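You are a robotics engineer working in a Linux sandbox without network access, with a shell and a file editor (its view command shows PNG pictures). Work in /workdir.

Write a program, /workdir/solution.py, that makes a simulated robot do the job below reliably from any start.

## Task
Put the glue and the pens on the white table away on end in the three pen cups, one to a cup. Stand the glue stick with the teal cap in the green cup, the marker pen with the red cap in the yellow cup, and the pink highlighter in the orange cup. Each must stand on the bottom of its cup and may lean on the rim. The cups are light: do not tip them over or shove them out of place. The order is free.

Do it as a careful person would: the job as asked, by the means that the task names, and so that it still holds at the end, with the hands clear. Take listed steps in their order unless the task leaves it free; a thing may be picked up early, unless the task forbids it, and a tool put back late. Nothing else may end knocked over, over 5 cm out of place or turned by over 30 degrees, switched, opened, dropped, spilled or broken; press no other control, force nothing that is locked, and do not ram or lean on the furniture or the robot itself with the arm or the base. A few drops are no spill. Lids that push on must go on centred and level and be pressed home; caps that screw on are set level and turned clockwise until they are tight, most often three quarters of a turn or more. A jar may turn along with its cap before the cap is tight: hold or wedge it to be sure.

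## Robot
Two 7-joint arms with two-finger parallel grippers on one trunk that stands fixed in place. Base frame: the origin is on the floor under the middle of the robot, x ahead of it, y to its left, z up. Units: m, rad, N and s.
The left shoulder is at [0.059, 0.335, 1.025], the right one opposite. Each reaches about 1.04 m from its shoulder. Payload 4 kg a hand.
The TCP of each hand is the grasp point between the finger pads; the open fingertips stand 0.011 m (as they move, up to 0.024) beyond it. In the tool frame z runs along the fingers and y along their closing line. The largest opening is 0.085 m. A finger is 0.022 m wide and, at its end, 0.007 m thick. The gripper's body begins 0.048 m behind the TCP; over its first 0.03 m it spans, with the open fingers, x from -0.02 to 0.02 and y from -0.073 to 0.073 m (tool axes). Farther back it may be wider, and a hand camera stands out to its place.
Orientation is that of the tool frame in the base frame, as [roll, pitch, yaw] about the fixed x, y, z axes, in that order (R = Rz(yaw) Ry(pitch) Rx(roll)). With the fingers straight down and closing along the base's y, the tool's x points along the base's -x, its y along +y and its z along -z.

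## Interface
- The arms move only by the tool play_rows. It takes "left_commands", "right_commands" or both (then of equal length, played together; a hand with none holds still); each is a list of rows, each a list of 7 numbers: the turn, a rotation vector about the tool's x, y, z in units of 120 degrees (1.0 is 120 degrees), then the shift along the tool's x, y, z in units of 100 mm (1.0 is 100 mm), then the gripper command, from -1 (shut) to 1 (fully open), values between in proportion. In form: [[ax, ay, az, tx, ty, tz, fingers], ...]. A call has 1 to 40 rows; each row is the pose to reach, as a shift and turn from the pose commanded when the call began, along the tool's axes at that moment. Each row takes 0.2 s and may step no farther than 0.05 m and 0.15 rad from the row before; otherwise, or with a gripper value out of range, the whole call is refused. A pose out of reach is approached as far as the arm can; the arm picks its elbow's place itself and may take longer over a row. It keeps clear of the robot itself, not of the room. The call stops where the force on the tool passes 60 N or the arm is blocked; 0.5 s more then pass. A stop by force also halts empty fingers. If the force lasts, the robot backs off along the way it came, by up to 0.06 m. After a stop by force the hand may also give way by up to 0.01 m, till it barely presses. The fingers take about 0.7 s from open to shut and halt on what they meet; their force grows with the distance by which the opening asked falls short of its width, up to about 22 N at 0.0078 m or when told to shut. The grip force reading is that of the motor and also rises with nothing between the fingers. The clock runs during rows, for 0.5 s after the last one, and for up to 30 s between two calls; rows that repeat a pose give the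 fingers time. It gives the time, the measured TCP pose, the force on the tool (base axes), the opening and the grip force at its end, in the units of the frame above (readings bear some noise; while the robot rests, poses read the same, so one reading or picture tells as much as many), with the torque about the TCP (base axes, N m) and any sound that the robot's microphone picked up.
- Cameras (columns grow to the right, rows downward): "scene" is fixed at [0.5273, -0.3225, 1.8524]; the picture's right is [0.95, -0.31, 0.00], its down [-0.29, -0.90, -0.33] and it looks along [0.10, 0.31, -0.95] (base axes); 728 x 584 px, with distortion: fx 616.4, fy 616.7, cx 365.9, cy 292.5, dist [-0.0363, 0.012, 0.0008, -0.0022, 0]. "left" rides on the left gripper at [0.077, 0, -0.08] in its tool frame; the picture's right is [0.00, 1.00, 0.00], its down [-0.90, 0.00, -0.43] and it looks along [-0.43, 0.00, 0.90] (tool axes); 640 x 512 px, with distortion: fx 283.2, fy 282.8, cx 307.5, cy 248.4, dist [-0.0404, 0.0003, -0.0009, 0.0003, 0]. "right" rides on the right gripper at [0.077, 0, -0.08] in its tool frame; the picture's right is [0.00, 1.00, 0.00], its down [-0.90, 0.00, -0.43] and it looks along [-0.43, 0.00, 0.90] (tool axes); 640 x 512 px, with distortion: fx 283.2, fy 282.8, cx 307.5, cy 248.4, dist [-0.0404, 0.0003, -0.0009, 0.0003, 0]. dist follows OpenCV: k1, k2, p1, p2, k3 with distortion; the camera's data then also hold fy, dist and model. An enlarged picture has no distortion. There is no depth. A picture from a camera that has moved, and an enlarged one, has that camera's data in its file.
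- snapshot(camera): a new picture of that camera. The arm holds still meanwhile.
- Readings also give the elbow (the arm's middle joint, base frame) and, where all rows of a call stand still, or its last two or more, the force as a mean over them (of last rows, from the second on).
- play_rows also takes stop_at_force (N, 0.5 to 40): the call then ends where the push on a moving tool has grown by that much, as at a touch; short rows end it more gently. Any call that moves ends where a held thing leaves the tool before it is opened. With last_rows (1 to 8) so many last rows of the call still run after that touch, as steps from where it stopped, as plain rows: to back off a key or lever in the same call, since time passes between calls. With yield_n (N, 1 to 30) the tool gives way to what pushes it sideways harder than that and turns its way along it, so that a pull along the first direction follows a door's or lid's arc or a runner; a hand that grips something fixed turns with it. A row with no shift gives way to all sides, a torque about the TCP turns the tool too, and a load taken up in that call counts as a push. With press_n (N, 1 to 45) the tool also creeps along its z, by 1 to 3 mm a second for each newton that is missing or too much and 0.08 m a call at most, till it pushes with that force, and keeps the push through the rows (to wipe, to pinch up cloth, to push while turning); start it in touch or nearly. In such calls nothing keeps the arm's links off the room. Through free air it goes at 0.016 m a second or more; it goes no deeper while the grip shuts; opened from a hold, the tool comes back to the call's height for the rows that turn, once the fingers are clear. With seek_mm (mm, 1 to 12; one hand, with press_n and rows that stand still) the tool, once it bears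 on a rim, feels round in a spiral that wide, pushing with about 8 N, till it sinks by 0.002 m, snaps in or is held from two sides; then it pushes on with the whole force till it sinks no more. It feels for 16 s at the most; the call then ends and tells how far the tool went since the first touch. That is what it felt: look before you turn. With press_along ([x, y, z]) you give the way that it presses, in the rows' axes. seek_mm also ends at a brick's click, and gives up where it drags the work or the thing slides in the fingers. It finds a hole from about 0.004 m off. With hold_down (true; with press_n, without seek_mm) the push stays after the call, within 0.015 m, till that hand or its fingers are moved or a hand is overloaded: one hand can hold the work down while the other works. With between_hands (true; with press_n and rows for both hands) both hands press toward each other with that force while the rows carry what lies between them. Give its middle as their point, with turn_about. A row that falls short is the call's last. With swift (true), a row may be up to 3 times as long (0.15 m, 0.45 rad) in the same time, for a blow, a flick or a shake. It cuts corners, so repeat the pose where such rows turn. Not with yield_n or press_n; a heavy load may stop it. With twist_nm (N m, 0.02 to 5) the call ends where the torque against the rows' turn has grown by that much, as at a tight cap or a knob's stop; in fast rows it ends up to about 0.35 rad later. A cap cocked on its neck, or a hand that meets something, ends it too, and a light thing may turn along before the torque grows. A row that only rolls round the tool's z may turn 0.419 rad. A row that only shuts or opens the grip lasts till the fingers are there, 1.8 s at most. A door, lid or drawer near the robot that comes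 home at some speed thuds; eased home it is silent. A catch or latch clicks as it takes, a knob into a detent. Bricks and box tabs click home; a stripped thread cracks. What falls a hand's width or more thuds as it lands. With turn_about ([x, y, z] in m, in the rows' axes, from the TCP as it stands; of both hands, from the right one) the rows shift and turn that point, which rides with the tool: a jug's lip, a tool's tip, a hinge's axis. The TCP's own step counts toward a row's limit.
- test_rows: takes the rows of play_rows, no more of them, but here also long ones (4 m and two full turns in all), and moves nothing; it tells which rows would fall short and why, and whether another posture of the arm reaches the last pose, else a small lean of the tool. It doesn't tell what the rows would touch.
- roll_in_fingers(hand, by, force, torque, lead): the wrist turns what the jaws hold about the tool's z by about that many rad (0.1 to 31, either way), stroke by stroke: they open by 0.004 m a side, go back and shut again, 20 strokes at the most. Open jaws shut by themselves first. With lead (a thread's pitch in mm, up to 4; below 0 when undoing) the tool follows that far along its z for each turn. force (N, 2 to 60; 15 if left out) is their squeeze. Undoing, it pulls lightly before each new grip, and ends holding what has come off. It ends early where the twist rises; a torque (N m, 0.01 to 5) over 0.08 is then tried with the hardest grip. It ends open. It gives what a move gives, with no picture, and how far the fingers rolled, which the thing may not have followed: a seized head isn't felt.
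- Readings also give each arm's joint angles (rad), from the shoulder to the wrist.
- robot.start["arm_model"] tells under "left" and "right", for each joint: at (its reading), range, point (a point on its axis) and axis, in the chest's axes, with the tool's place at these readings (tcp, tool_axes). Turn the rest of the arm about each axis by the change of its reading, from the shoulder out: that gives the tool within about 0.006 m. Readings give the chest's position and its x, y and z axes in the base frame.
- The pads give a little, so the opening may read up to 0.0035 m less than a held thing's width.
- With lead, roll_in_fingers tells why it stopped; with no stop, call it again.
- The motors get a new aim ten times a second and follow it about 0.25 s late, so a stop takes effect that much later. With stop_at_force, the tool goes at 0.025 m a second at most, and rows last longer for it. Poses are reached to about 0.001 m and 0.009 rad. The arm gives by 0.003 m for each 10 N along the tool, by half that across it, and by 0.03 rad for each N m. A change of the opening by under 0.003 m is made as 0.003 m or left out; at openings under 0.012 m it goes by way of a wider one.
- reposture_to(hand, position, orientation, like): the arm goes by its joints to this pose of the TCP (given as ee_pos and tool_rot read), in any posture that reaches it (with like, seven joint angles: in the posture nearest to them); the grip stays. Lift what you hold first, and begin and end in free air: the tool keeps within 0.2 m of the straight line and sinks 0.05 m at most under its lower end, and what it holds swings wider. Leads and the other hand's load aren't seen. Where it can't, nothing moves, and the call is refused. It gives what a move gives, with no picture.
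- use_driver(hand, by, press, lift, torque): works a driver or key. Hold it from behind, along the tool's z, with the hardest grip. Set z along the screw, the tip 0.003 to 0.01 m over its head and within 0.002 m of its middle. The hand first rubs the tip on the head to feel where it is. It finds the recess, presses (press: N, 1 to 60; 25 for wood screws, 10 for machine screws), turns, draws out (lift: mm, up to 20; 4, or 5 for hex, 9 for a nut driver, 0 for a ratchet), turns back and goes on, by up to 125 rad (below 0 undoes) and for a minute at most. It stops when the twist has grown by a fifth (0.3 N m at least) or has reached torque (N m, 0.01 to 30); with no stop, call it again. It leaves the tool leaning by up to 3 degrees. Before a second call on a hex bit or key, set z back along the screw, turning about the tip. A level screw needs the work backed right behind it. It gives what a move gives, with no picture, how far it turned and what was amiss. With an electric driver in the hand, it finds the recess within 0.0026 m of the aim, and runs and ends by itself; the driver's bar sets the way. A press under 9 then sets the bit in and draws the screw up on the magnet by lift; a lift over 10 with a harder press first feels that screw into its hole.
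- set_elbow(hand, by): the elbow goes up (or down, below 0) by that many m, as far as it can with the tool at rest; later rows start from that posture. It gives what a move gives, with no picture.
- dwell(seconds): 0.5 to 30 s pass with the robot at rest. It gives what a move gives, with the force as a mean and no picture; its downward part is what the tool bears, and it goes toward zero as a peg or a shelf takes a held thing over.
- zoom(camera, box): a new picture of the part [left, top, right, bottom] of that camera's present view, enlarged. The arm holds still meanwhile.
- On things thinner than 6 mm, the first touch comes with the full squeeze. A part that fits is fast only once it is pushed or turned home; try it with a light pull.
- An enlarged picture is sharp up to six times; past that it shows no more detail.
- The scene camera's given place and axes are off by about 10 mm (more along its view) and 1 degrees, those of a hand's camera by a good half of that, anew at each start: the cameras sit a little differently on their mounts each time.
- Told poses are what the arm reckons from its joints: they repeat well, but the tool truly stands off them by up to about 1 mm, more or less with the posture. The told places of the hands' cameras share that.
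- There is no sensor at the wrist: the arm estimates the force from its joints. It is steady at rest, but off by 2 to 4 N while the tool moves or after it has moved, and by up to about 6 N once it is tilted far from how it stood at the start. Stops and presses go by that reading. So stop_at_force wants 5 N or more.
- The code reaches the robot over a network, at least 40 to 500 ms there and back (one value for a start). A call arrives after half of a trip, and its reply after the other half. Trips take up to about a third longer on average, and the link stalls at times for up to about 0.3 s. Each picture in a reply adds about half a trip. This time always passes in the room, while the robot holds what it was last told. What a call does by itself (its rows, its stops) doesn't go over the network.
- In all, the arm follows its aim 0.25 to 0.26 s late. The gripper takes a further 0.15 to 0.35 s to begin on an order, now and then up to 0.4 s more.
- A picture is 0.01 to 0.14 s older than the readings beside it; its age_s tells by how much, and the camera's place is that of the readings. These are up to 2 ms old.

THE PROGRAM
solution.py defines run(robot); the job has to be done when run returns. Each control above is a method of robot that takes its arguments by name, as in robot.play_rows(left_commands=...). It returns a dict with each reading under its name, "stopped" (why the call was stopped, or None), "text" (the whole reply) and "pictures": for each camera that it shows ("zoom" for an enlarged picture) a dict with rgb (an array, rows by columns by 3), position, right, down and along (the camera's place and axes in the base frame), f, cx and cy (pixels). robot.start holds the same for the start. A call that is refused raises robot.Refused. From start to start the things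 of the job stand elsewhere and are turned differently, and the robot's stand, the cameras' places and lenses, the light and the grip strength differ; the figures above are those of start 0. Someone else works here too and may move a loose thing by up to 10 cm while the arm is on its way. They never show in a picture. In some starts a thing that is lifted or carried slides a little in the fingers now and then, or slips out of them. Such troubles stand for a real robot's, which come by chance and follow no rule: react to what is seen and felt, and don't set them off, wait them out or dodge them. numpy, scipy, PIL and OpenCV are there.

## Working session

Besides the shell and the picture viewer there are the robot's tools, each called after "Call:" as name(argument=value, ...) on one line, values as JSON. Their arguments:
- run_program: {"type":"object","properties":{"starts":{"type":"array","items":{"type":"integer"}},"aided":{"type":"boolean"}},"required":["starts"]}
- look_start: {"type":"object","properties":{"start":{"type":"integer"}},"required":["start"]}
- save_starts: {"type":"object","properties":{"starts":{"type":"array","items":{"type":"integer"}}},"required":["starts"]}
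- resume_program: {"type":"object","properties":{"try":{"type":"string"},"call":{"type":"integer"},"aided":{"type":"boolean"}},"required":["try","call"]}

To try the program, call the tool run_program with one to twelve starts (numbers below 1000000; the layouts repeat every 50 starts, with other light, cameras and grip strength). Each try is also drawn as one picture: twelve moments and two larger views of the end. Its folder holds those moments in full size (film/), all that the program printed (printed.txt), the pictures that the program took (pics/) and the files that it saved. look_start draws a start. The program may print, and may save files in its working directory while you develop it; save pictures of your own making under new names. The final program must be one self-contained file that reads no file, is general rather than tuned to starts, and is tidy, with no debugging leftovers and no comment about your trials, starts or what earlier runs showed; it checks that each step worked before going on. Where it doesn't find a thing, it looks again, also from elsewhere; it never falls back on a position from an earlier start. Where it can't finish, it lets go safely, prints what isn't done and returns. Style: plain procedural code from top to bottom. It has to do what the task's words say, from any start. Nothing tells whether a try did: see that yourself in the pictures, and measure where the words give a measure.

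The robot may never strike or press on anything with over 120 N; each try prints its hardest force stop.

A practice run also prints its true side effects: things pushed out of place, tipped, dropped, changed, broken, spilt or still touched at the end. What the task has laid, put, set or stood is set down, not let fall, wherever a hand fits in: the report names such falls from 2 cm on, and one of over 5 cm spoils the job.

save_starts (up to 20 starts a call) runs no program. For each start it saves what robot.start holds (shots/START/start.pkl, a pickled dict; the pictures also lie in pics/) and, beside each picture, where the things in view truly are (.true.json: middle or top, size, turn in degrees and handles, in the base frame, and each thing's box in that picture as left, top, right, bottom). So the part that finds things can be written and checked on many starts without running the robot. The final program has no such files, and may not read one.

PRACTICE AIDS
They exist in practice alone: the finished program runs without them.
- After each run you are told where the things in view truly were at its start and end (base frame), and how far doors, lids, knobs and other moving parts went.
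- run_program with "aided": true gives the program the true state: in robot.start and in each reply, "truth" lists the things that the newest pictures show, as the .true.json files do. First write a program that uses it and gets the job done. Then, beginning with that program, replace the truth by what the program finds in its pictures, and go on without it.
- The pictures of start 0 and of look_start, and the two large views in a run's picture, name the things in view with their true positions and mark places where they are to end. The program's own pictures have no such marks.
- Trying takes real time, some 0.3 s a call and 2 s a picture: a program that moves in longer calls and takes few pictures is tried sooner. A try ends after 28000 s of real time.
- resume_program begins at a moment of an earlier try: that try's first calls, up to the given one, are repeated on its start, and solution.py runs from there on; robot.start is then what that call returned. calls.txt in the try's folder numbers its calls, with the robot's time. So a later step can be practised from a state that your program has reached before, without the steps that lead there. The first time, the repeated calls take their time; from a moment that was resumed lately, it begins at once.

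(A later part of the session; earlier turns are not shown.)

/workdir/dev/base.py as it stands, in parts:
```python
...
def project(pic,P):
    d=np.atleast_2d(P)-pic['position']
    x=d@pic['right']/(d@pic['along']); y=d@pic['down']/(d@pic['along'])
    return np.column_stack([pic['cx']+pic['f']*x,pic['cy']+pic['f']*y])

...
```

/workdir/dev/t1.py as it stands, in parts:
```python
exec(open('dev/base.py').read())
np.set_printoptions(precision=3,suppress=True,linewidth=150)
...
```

```bash
cd /workdir; ls runs/003_start0 runs/003_start0/pics; cat runs/003_start0/calls.txt; python3 -c "
import pickle,cv2,numpy as np
L=pickle.load(open('runs/003_start0/log.pkl','rb'))
ims=[]
for n,r in L:
    for c,p in r['pictures'].items():
        print(n,c,{a:(b if a!='rgb' else b.shape) for a,b in p.items()}, r['text'], list(r.keys()))
        ims.append(cv2.resize(p['rgb'][:,:,::-1],(700,700 if c=='zoom' else 560)))
ims=[np.pad(i,((0,700-i.shape[0]),(0,0),(0,0))) for i in ims]
cv2.imwrite('dev/v1.png',np.vstack([np.hstack(ims[:2]),np.hstack(ims[2:4])]))
cv2.imwrite('dev/v2.png',np.vstack([np.hstack(ims[4:6]),np.hstack(ims[6:8])]))
"
```

```text
runs/003_start0:
calls.txt
film
film.png
log.pkl
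pics
printed.txt
solution.py

runs/003_start0/pics:
000_left.json
000_left.png
000_right.json
000_right.png
000_scene.json
000_scene.png
004_right.json
004_right.png
006_zoom.json
006_zoom.png
009_zoom.json
009_zoom.png
011_zoom.json
011_zoom.png
015_left.json
015_left.png
017_zoom.json
017_zoom.png
018_zoom.json
018_zoom.png
019_zoom.json
019_zoom.png
1 1.5 s reposture_to
2 6.8 s reposture_to
3 7.0 s snapshot
4 9.5 s play_rows
5 9.7 s zoom
6 24.4 s reposture_to
7 24.6 s zoom
8 26.5 s play_rows
9 26.7 s zoom
10 32.2 s reposture_to
11 37.1 s reposture_to
12 37.3 s snapshot
13 37.7 s zoom
14 38.0 s zoom
15 38.4 s zoom
side right {'position': array([ 0.4999, -0.0923,  1.1838]), 'right': array([ 1.0e+00,  2.0e-04, -1.3e-03]), 'down': array([-0.001 , -0.519 , -0.8547]), 'along': array([-0.0009,  0.8547, -0.5189]), 'f': 283.2, 'cx': 307.5, 'cy': 248.4, 'fy': 282.8, 'dist': array([-0.0404,  0.0003, -0.0009,  0.0003,  0.    ]), 'model': 'radial', 'age_s': 0.098, 'rgb': (512, 640, 3)} taken ['stopped', 'text', 'taken', 'truth', 'pictures']
zoom zoom {'position': array([ 0.4999, -0.0923,  1.184 ]), 'right': array([ 1.e+00,  3.e-04, -6.e-04]), 'down': array([-3.000e-04, -5.191e-01, -8.546e-01]), 'along': array([-7.000e-04,  8.546e-01, -5.191e-01]), 'f': 434.7, 'cx': 316.1, 'cy': 399.8, 'age_s': 0.108, 'rgb': (512, 640, 3)} 1.53 times; it has an f, cx and cy of its own ['stopped', 'text', '1.53 times; it has an f, cx and cy of its own', 'truth', 'pictures']
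zoom2 zoom {'position': array([ 0.4999, -0.0923,  1.184 ]), 'right': array([ 1.e+00,  4.e-04, -6.e-04]), 'down': array([-3.000e-04, -5.191e-01, -8.546e-01]), 'along': array([-7.000e-04,  8.546e-01, -5.191e-01]), 'f': 434.7, 'cx': 316.1, 'cy': 399.8, 'age_s': 0.122, 'rgb': (512, 640, 3)} 1.53 times; it has an f, cx and cy of its own ['stopped', 'text', '1.53 times; it has an f, cx and cy of its own', 'truth', 'pictures']
zoom3 zoom {'position': array([ 0.4999, -0.0923,  1.184 ]), 'right': array([ 1.e+00,  3.e-04, -6.e-04]), 'down': array([-3.000e-04, -5.191e-01, -8.546e-01]), 'along': array([-7.000e-04,  8.546e-01, -5.191e-01]), 'f': 434.7, 'cx': 316.1, 'cy': 399.8, 'age_s': 0.109, 'rgb': (512, 640, 3)} 1.53 times; it has an f, cx and cy of its own ['stopped', 'text', '1.53 times; it has an f, cx and cy of its own', 'truth', 'pictures']
look left {'position': array([0.6181, 0.1405, 1.0415]), 'right': array([ 4.1e-03, -1.0e+00, -5.0e-04]), 'down': array([-0.9432, -0.0037, -0.3323]), 'along': array([ 0.3323,  0.0018, -0.9432]), 'f': 283.2, 'cx': 307.5, 'cy': 248.4, 'fy': 282.8, 'dist': array([-0.0404,  0.0003, -0.0009,  0.0003,  0.    ]), 'model': 'radial', 'age_s': 0.099, 'rgb': (512, 640, 3)} taken ['stopped', 'text', 'taken', 'truth', 'pictures']
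z zoom {'position': array([0.6181, 0.1406, 1.0417]), 'right': array([ 4.3e-03, -1.0e+00, -3.0e-04]), 'down': array([-0.9431, -0.004 , -0.3325]), 'along': array([ 0.3325,  0.0017, -0.9431]), 'f': 893.7, 'cx': 389.1, 'cy': 427.1, 'age_s': 0.125, 'rgb': (512, 640, 3)} 3.16 times; it has an f, cx and cy of its own ['stopped', 'text', '3.16 times; it has an f, cx and cy of its own', 'truth', 'pictures']
z zoom {'position': array([0.6179, 0.1405, 1.0414]), 'right': array([-4.8e-03, -1.0e+00, -5.0e-04]), 'down': array([-0.9433,  0.0047, -0.3322]), 'along': array([ 0.3322, -0.0011, -0.9433]), 'f': 894.7, 'cx': 167.8, 'cy': 308.3, 'age_s': 0.108, 'rgb': (512, 640, 3)} 3.16 times; it has an f, cx and cy of its own ['stopped', 'text', '3.16 times; it has an f, cx and cy of its own', 'truth', 'pictures']
z zoom {'position': array([0.6179, 0.1407, 1.0416]), 'right': array([-4.6e-03, -1.0e+00, -3.0e-04]), 'down': array([-0.9432,  0.0044, -0.3324]), 'along': array([ 0.3324, -0.0012, -0.9432]), 'f': 872.5, 'cx': -189.5, 'cy': 391.5, 'age_s': 0.124, 'rgb': (512, 640, 3)} 3.08 times; it has an f, cx and cy of its own ['stopped', 'text', '3.08 times; it has an f, cx and cy of its own', 'truth', 'pictures']
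```

View /workdir/dev/v1.png

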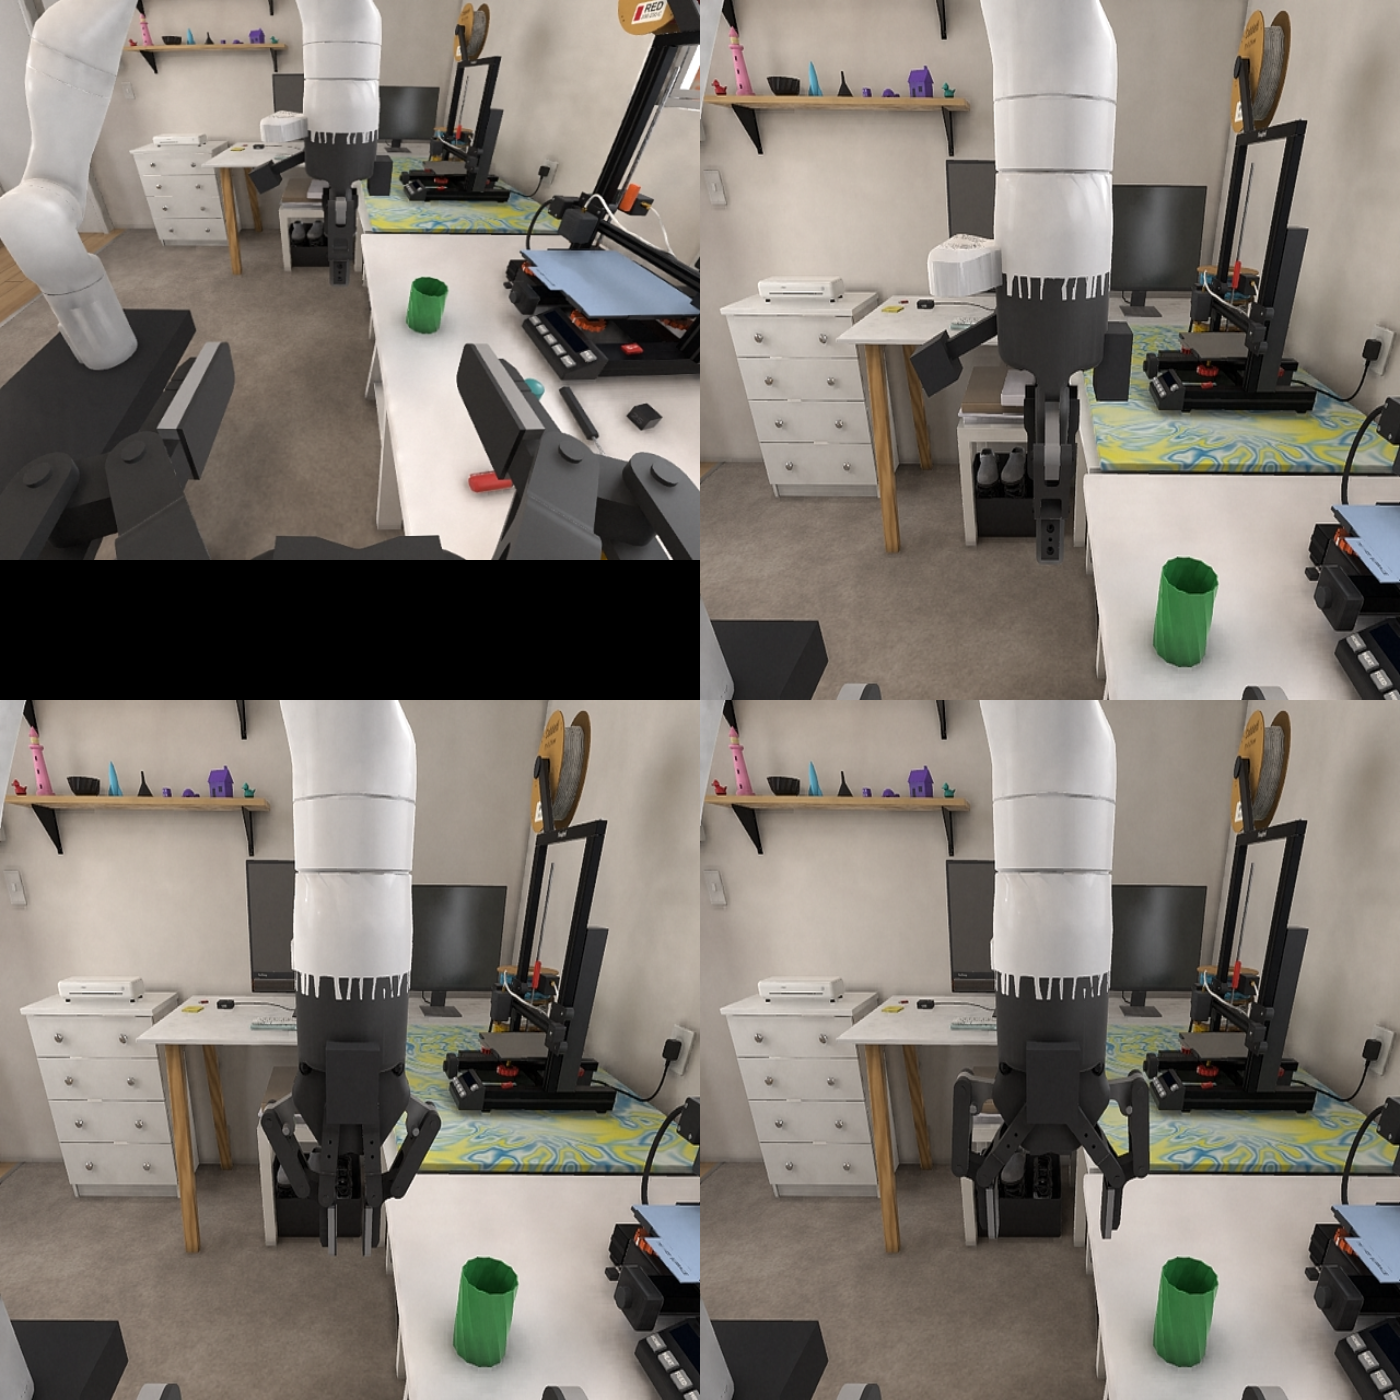

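View /workdir/dev/v2.png

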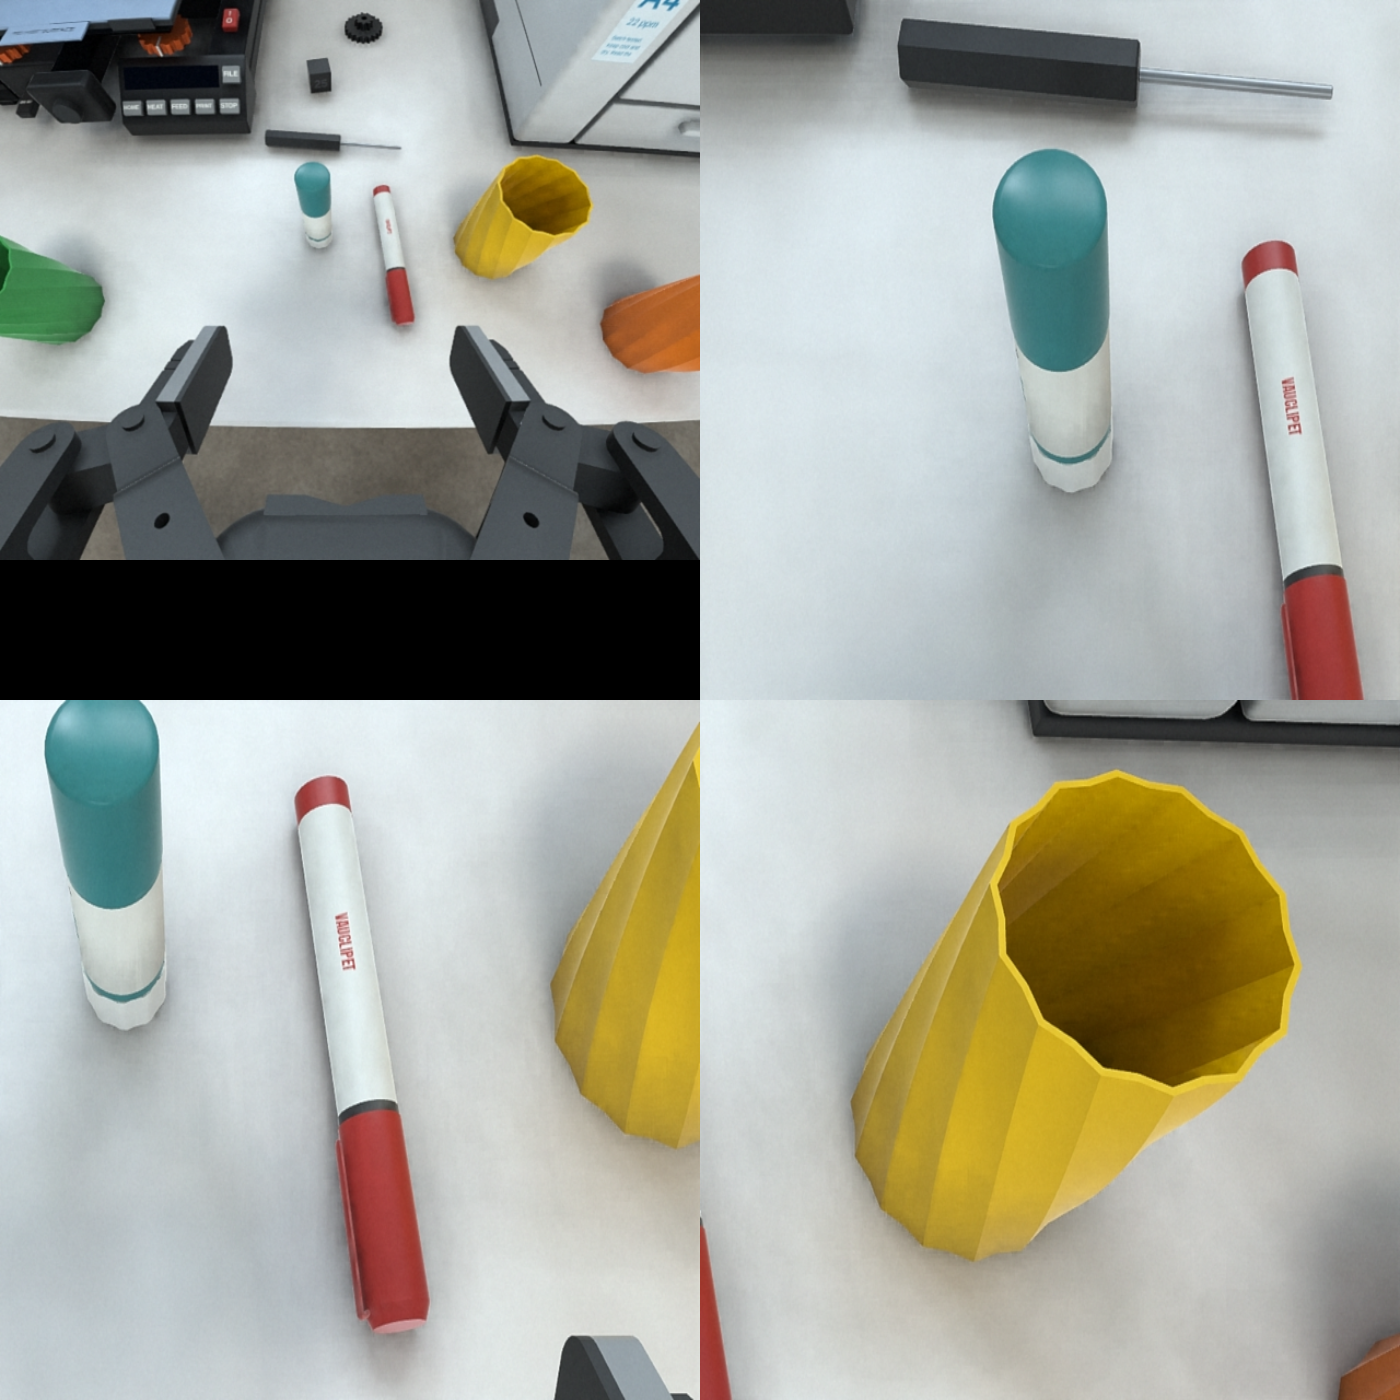

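```bash
cd /workdir; cat > dev/t2.py <<'E'
exec(open('dev/base.py').read())
L=dict(pickle.load(open('runs/003_start0/log.pkl','rb')))
outs=[]
for name,ax in (('zoom',-1),('zoom2',1),('zoom3',1)):
    pic=L[name]['pictures']['zoom']
    s=0.00035
    u=np.arange(-0.11,0.11,s) if ax==1 else np.arange(-0.07,0.12,s); z=np.arange(-0.24,0.04,s)
    U,Z=np.meshgrid(u,z)
    P=np.stack([0.5+ax*U,0.25+0*U,1.0-Z],-1).reshape(-1,3)
    uv=project(pic,P).reshape(*U.shape,2).astype(np.float32)
    im=cv2.remap(pic['rgb'][:,:,::-1],uv[...,0],uv[...,1],cv2.INTER_CUBIC)
    im=(255*(im/255)**0.6).astype(np.uint8)
    for a in np.arange(-0.1,0.121,0.02):
        x=int((a-u[0])/s); cv2.line(im,(x,0),(x,800),(0,255,255),1); cv2.putText(im,'%d'%round(a*1000),(x+2,12),0,0.4,(0,0,255))
    for a in np.arange(-0.24,0.041,0.02):
        y=int((a-z[0])/s); cv2.line(im,(0,y),(800,y),(0,255,255),1); cv2.putText(im,'%d'%round(a*1000),(2,y-2),0,0.4,(0,0,255))
    outs.append(im)
cv2.imwrite('dev/v1.png',np.hstack(outs))
E
python3 dev/t2.py
```

```text
(no output)
```

View /workdir/dev/v1.png

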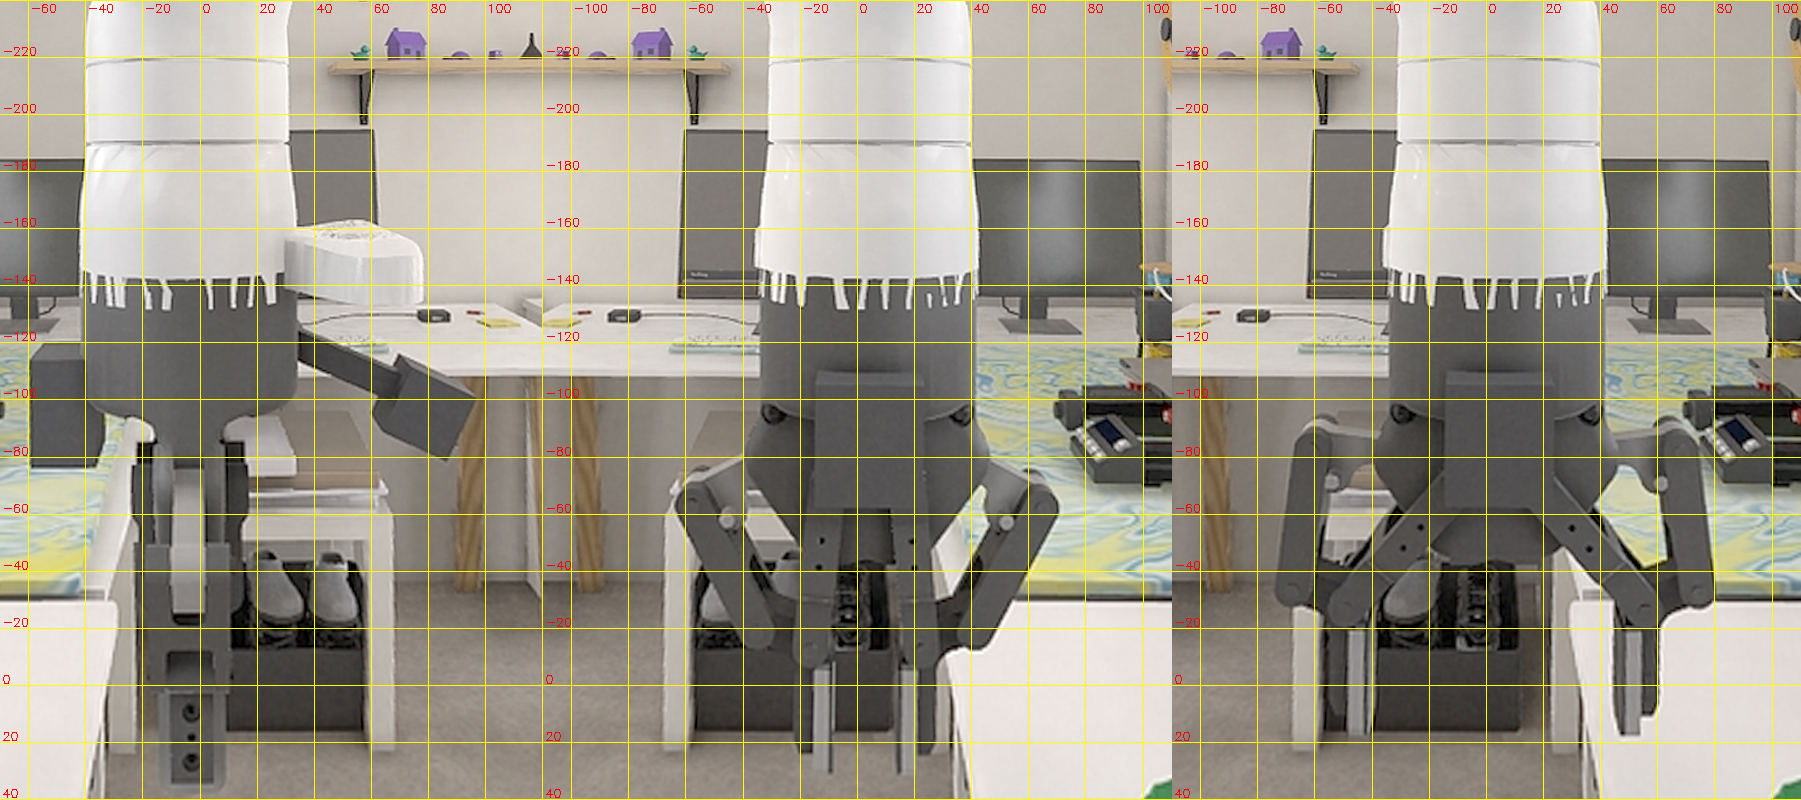

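```bash
cd /workdir; cat >> dev/base.py <<'E'
def projd(pic,P):
    d=np.atleast_2d(P)-pic['position']
    C=np.column_stack([d@pic['right'],d@pic['down'],d@pic['along']])
    x,y=C[:,0]/C[:,2],C[:,1]/C[:,2]
    k1,k2,p1,p2,k3=pic.get('dist',np.zeros(5)); r=x*x+y*y; g=1+k1*r+k2*r*r+k3*r**3
    return np.column_stack([pic['cx']+pic['f']*(x*g+2*p1*x*y+p2*(r+2*x*x)),pic['cy']+pic.get('fy',pic['f'])*(y*g+p1*(r+2*y*y)+2*p2*x*y)])
E
cat > dev/t3.py <<'E'
exec(open('dev/base.py').read())
import json
outs=[]
for n in (12,17,4,11):
    st=pickle.load(open(f'shots/{n}/start.pkl','rb')); pic=st['pictures']['scene']
    s=0.001
    x=np.arange(1.05,0.55,-s); y=np.arange(0.75,-0.75,-s)
    Y,X=np.meshgrid(y,x)
    uv=projd(pic,np.stack([X,Y,0*X+0.77],-1).reshape(-1,3)).reshape(*X.shape,2).astype(np.float32)
    im=cv2.remap(pic['rgb'][:,:,::-1],uv[...,0],uv[...,1],cv2.INTER_CUBIC)
    for a in np.arange(0.6,1.01,0.05):
        r=int((1.05-a)/s); cv2.line(im,(0,r),(1500,r),(255,0,0),1); cv2.putText(im,'%.2f'%a,(2,r-2),0,0.4,(0,0,255))
    for t in json.load(open(f'shots/{n}/pics/000_scene.true.json'))['things']:
        cv2.circle(im,(int((0.75-t['centre'][1])/s),int((1.05-t['centre'][0])/s)),3,(0,0,0),-1)
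    outs.append(im)
cv2.imwrite('dev/v1.png',np.vstack(outs[:3]))
E
python3 dev/t3.py
```

```text
(no output)
```

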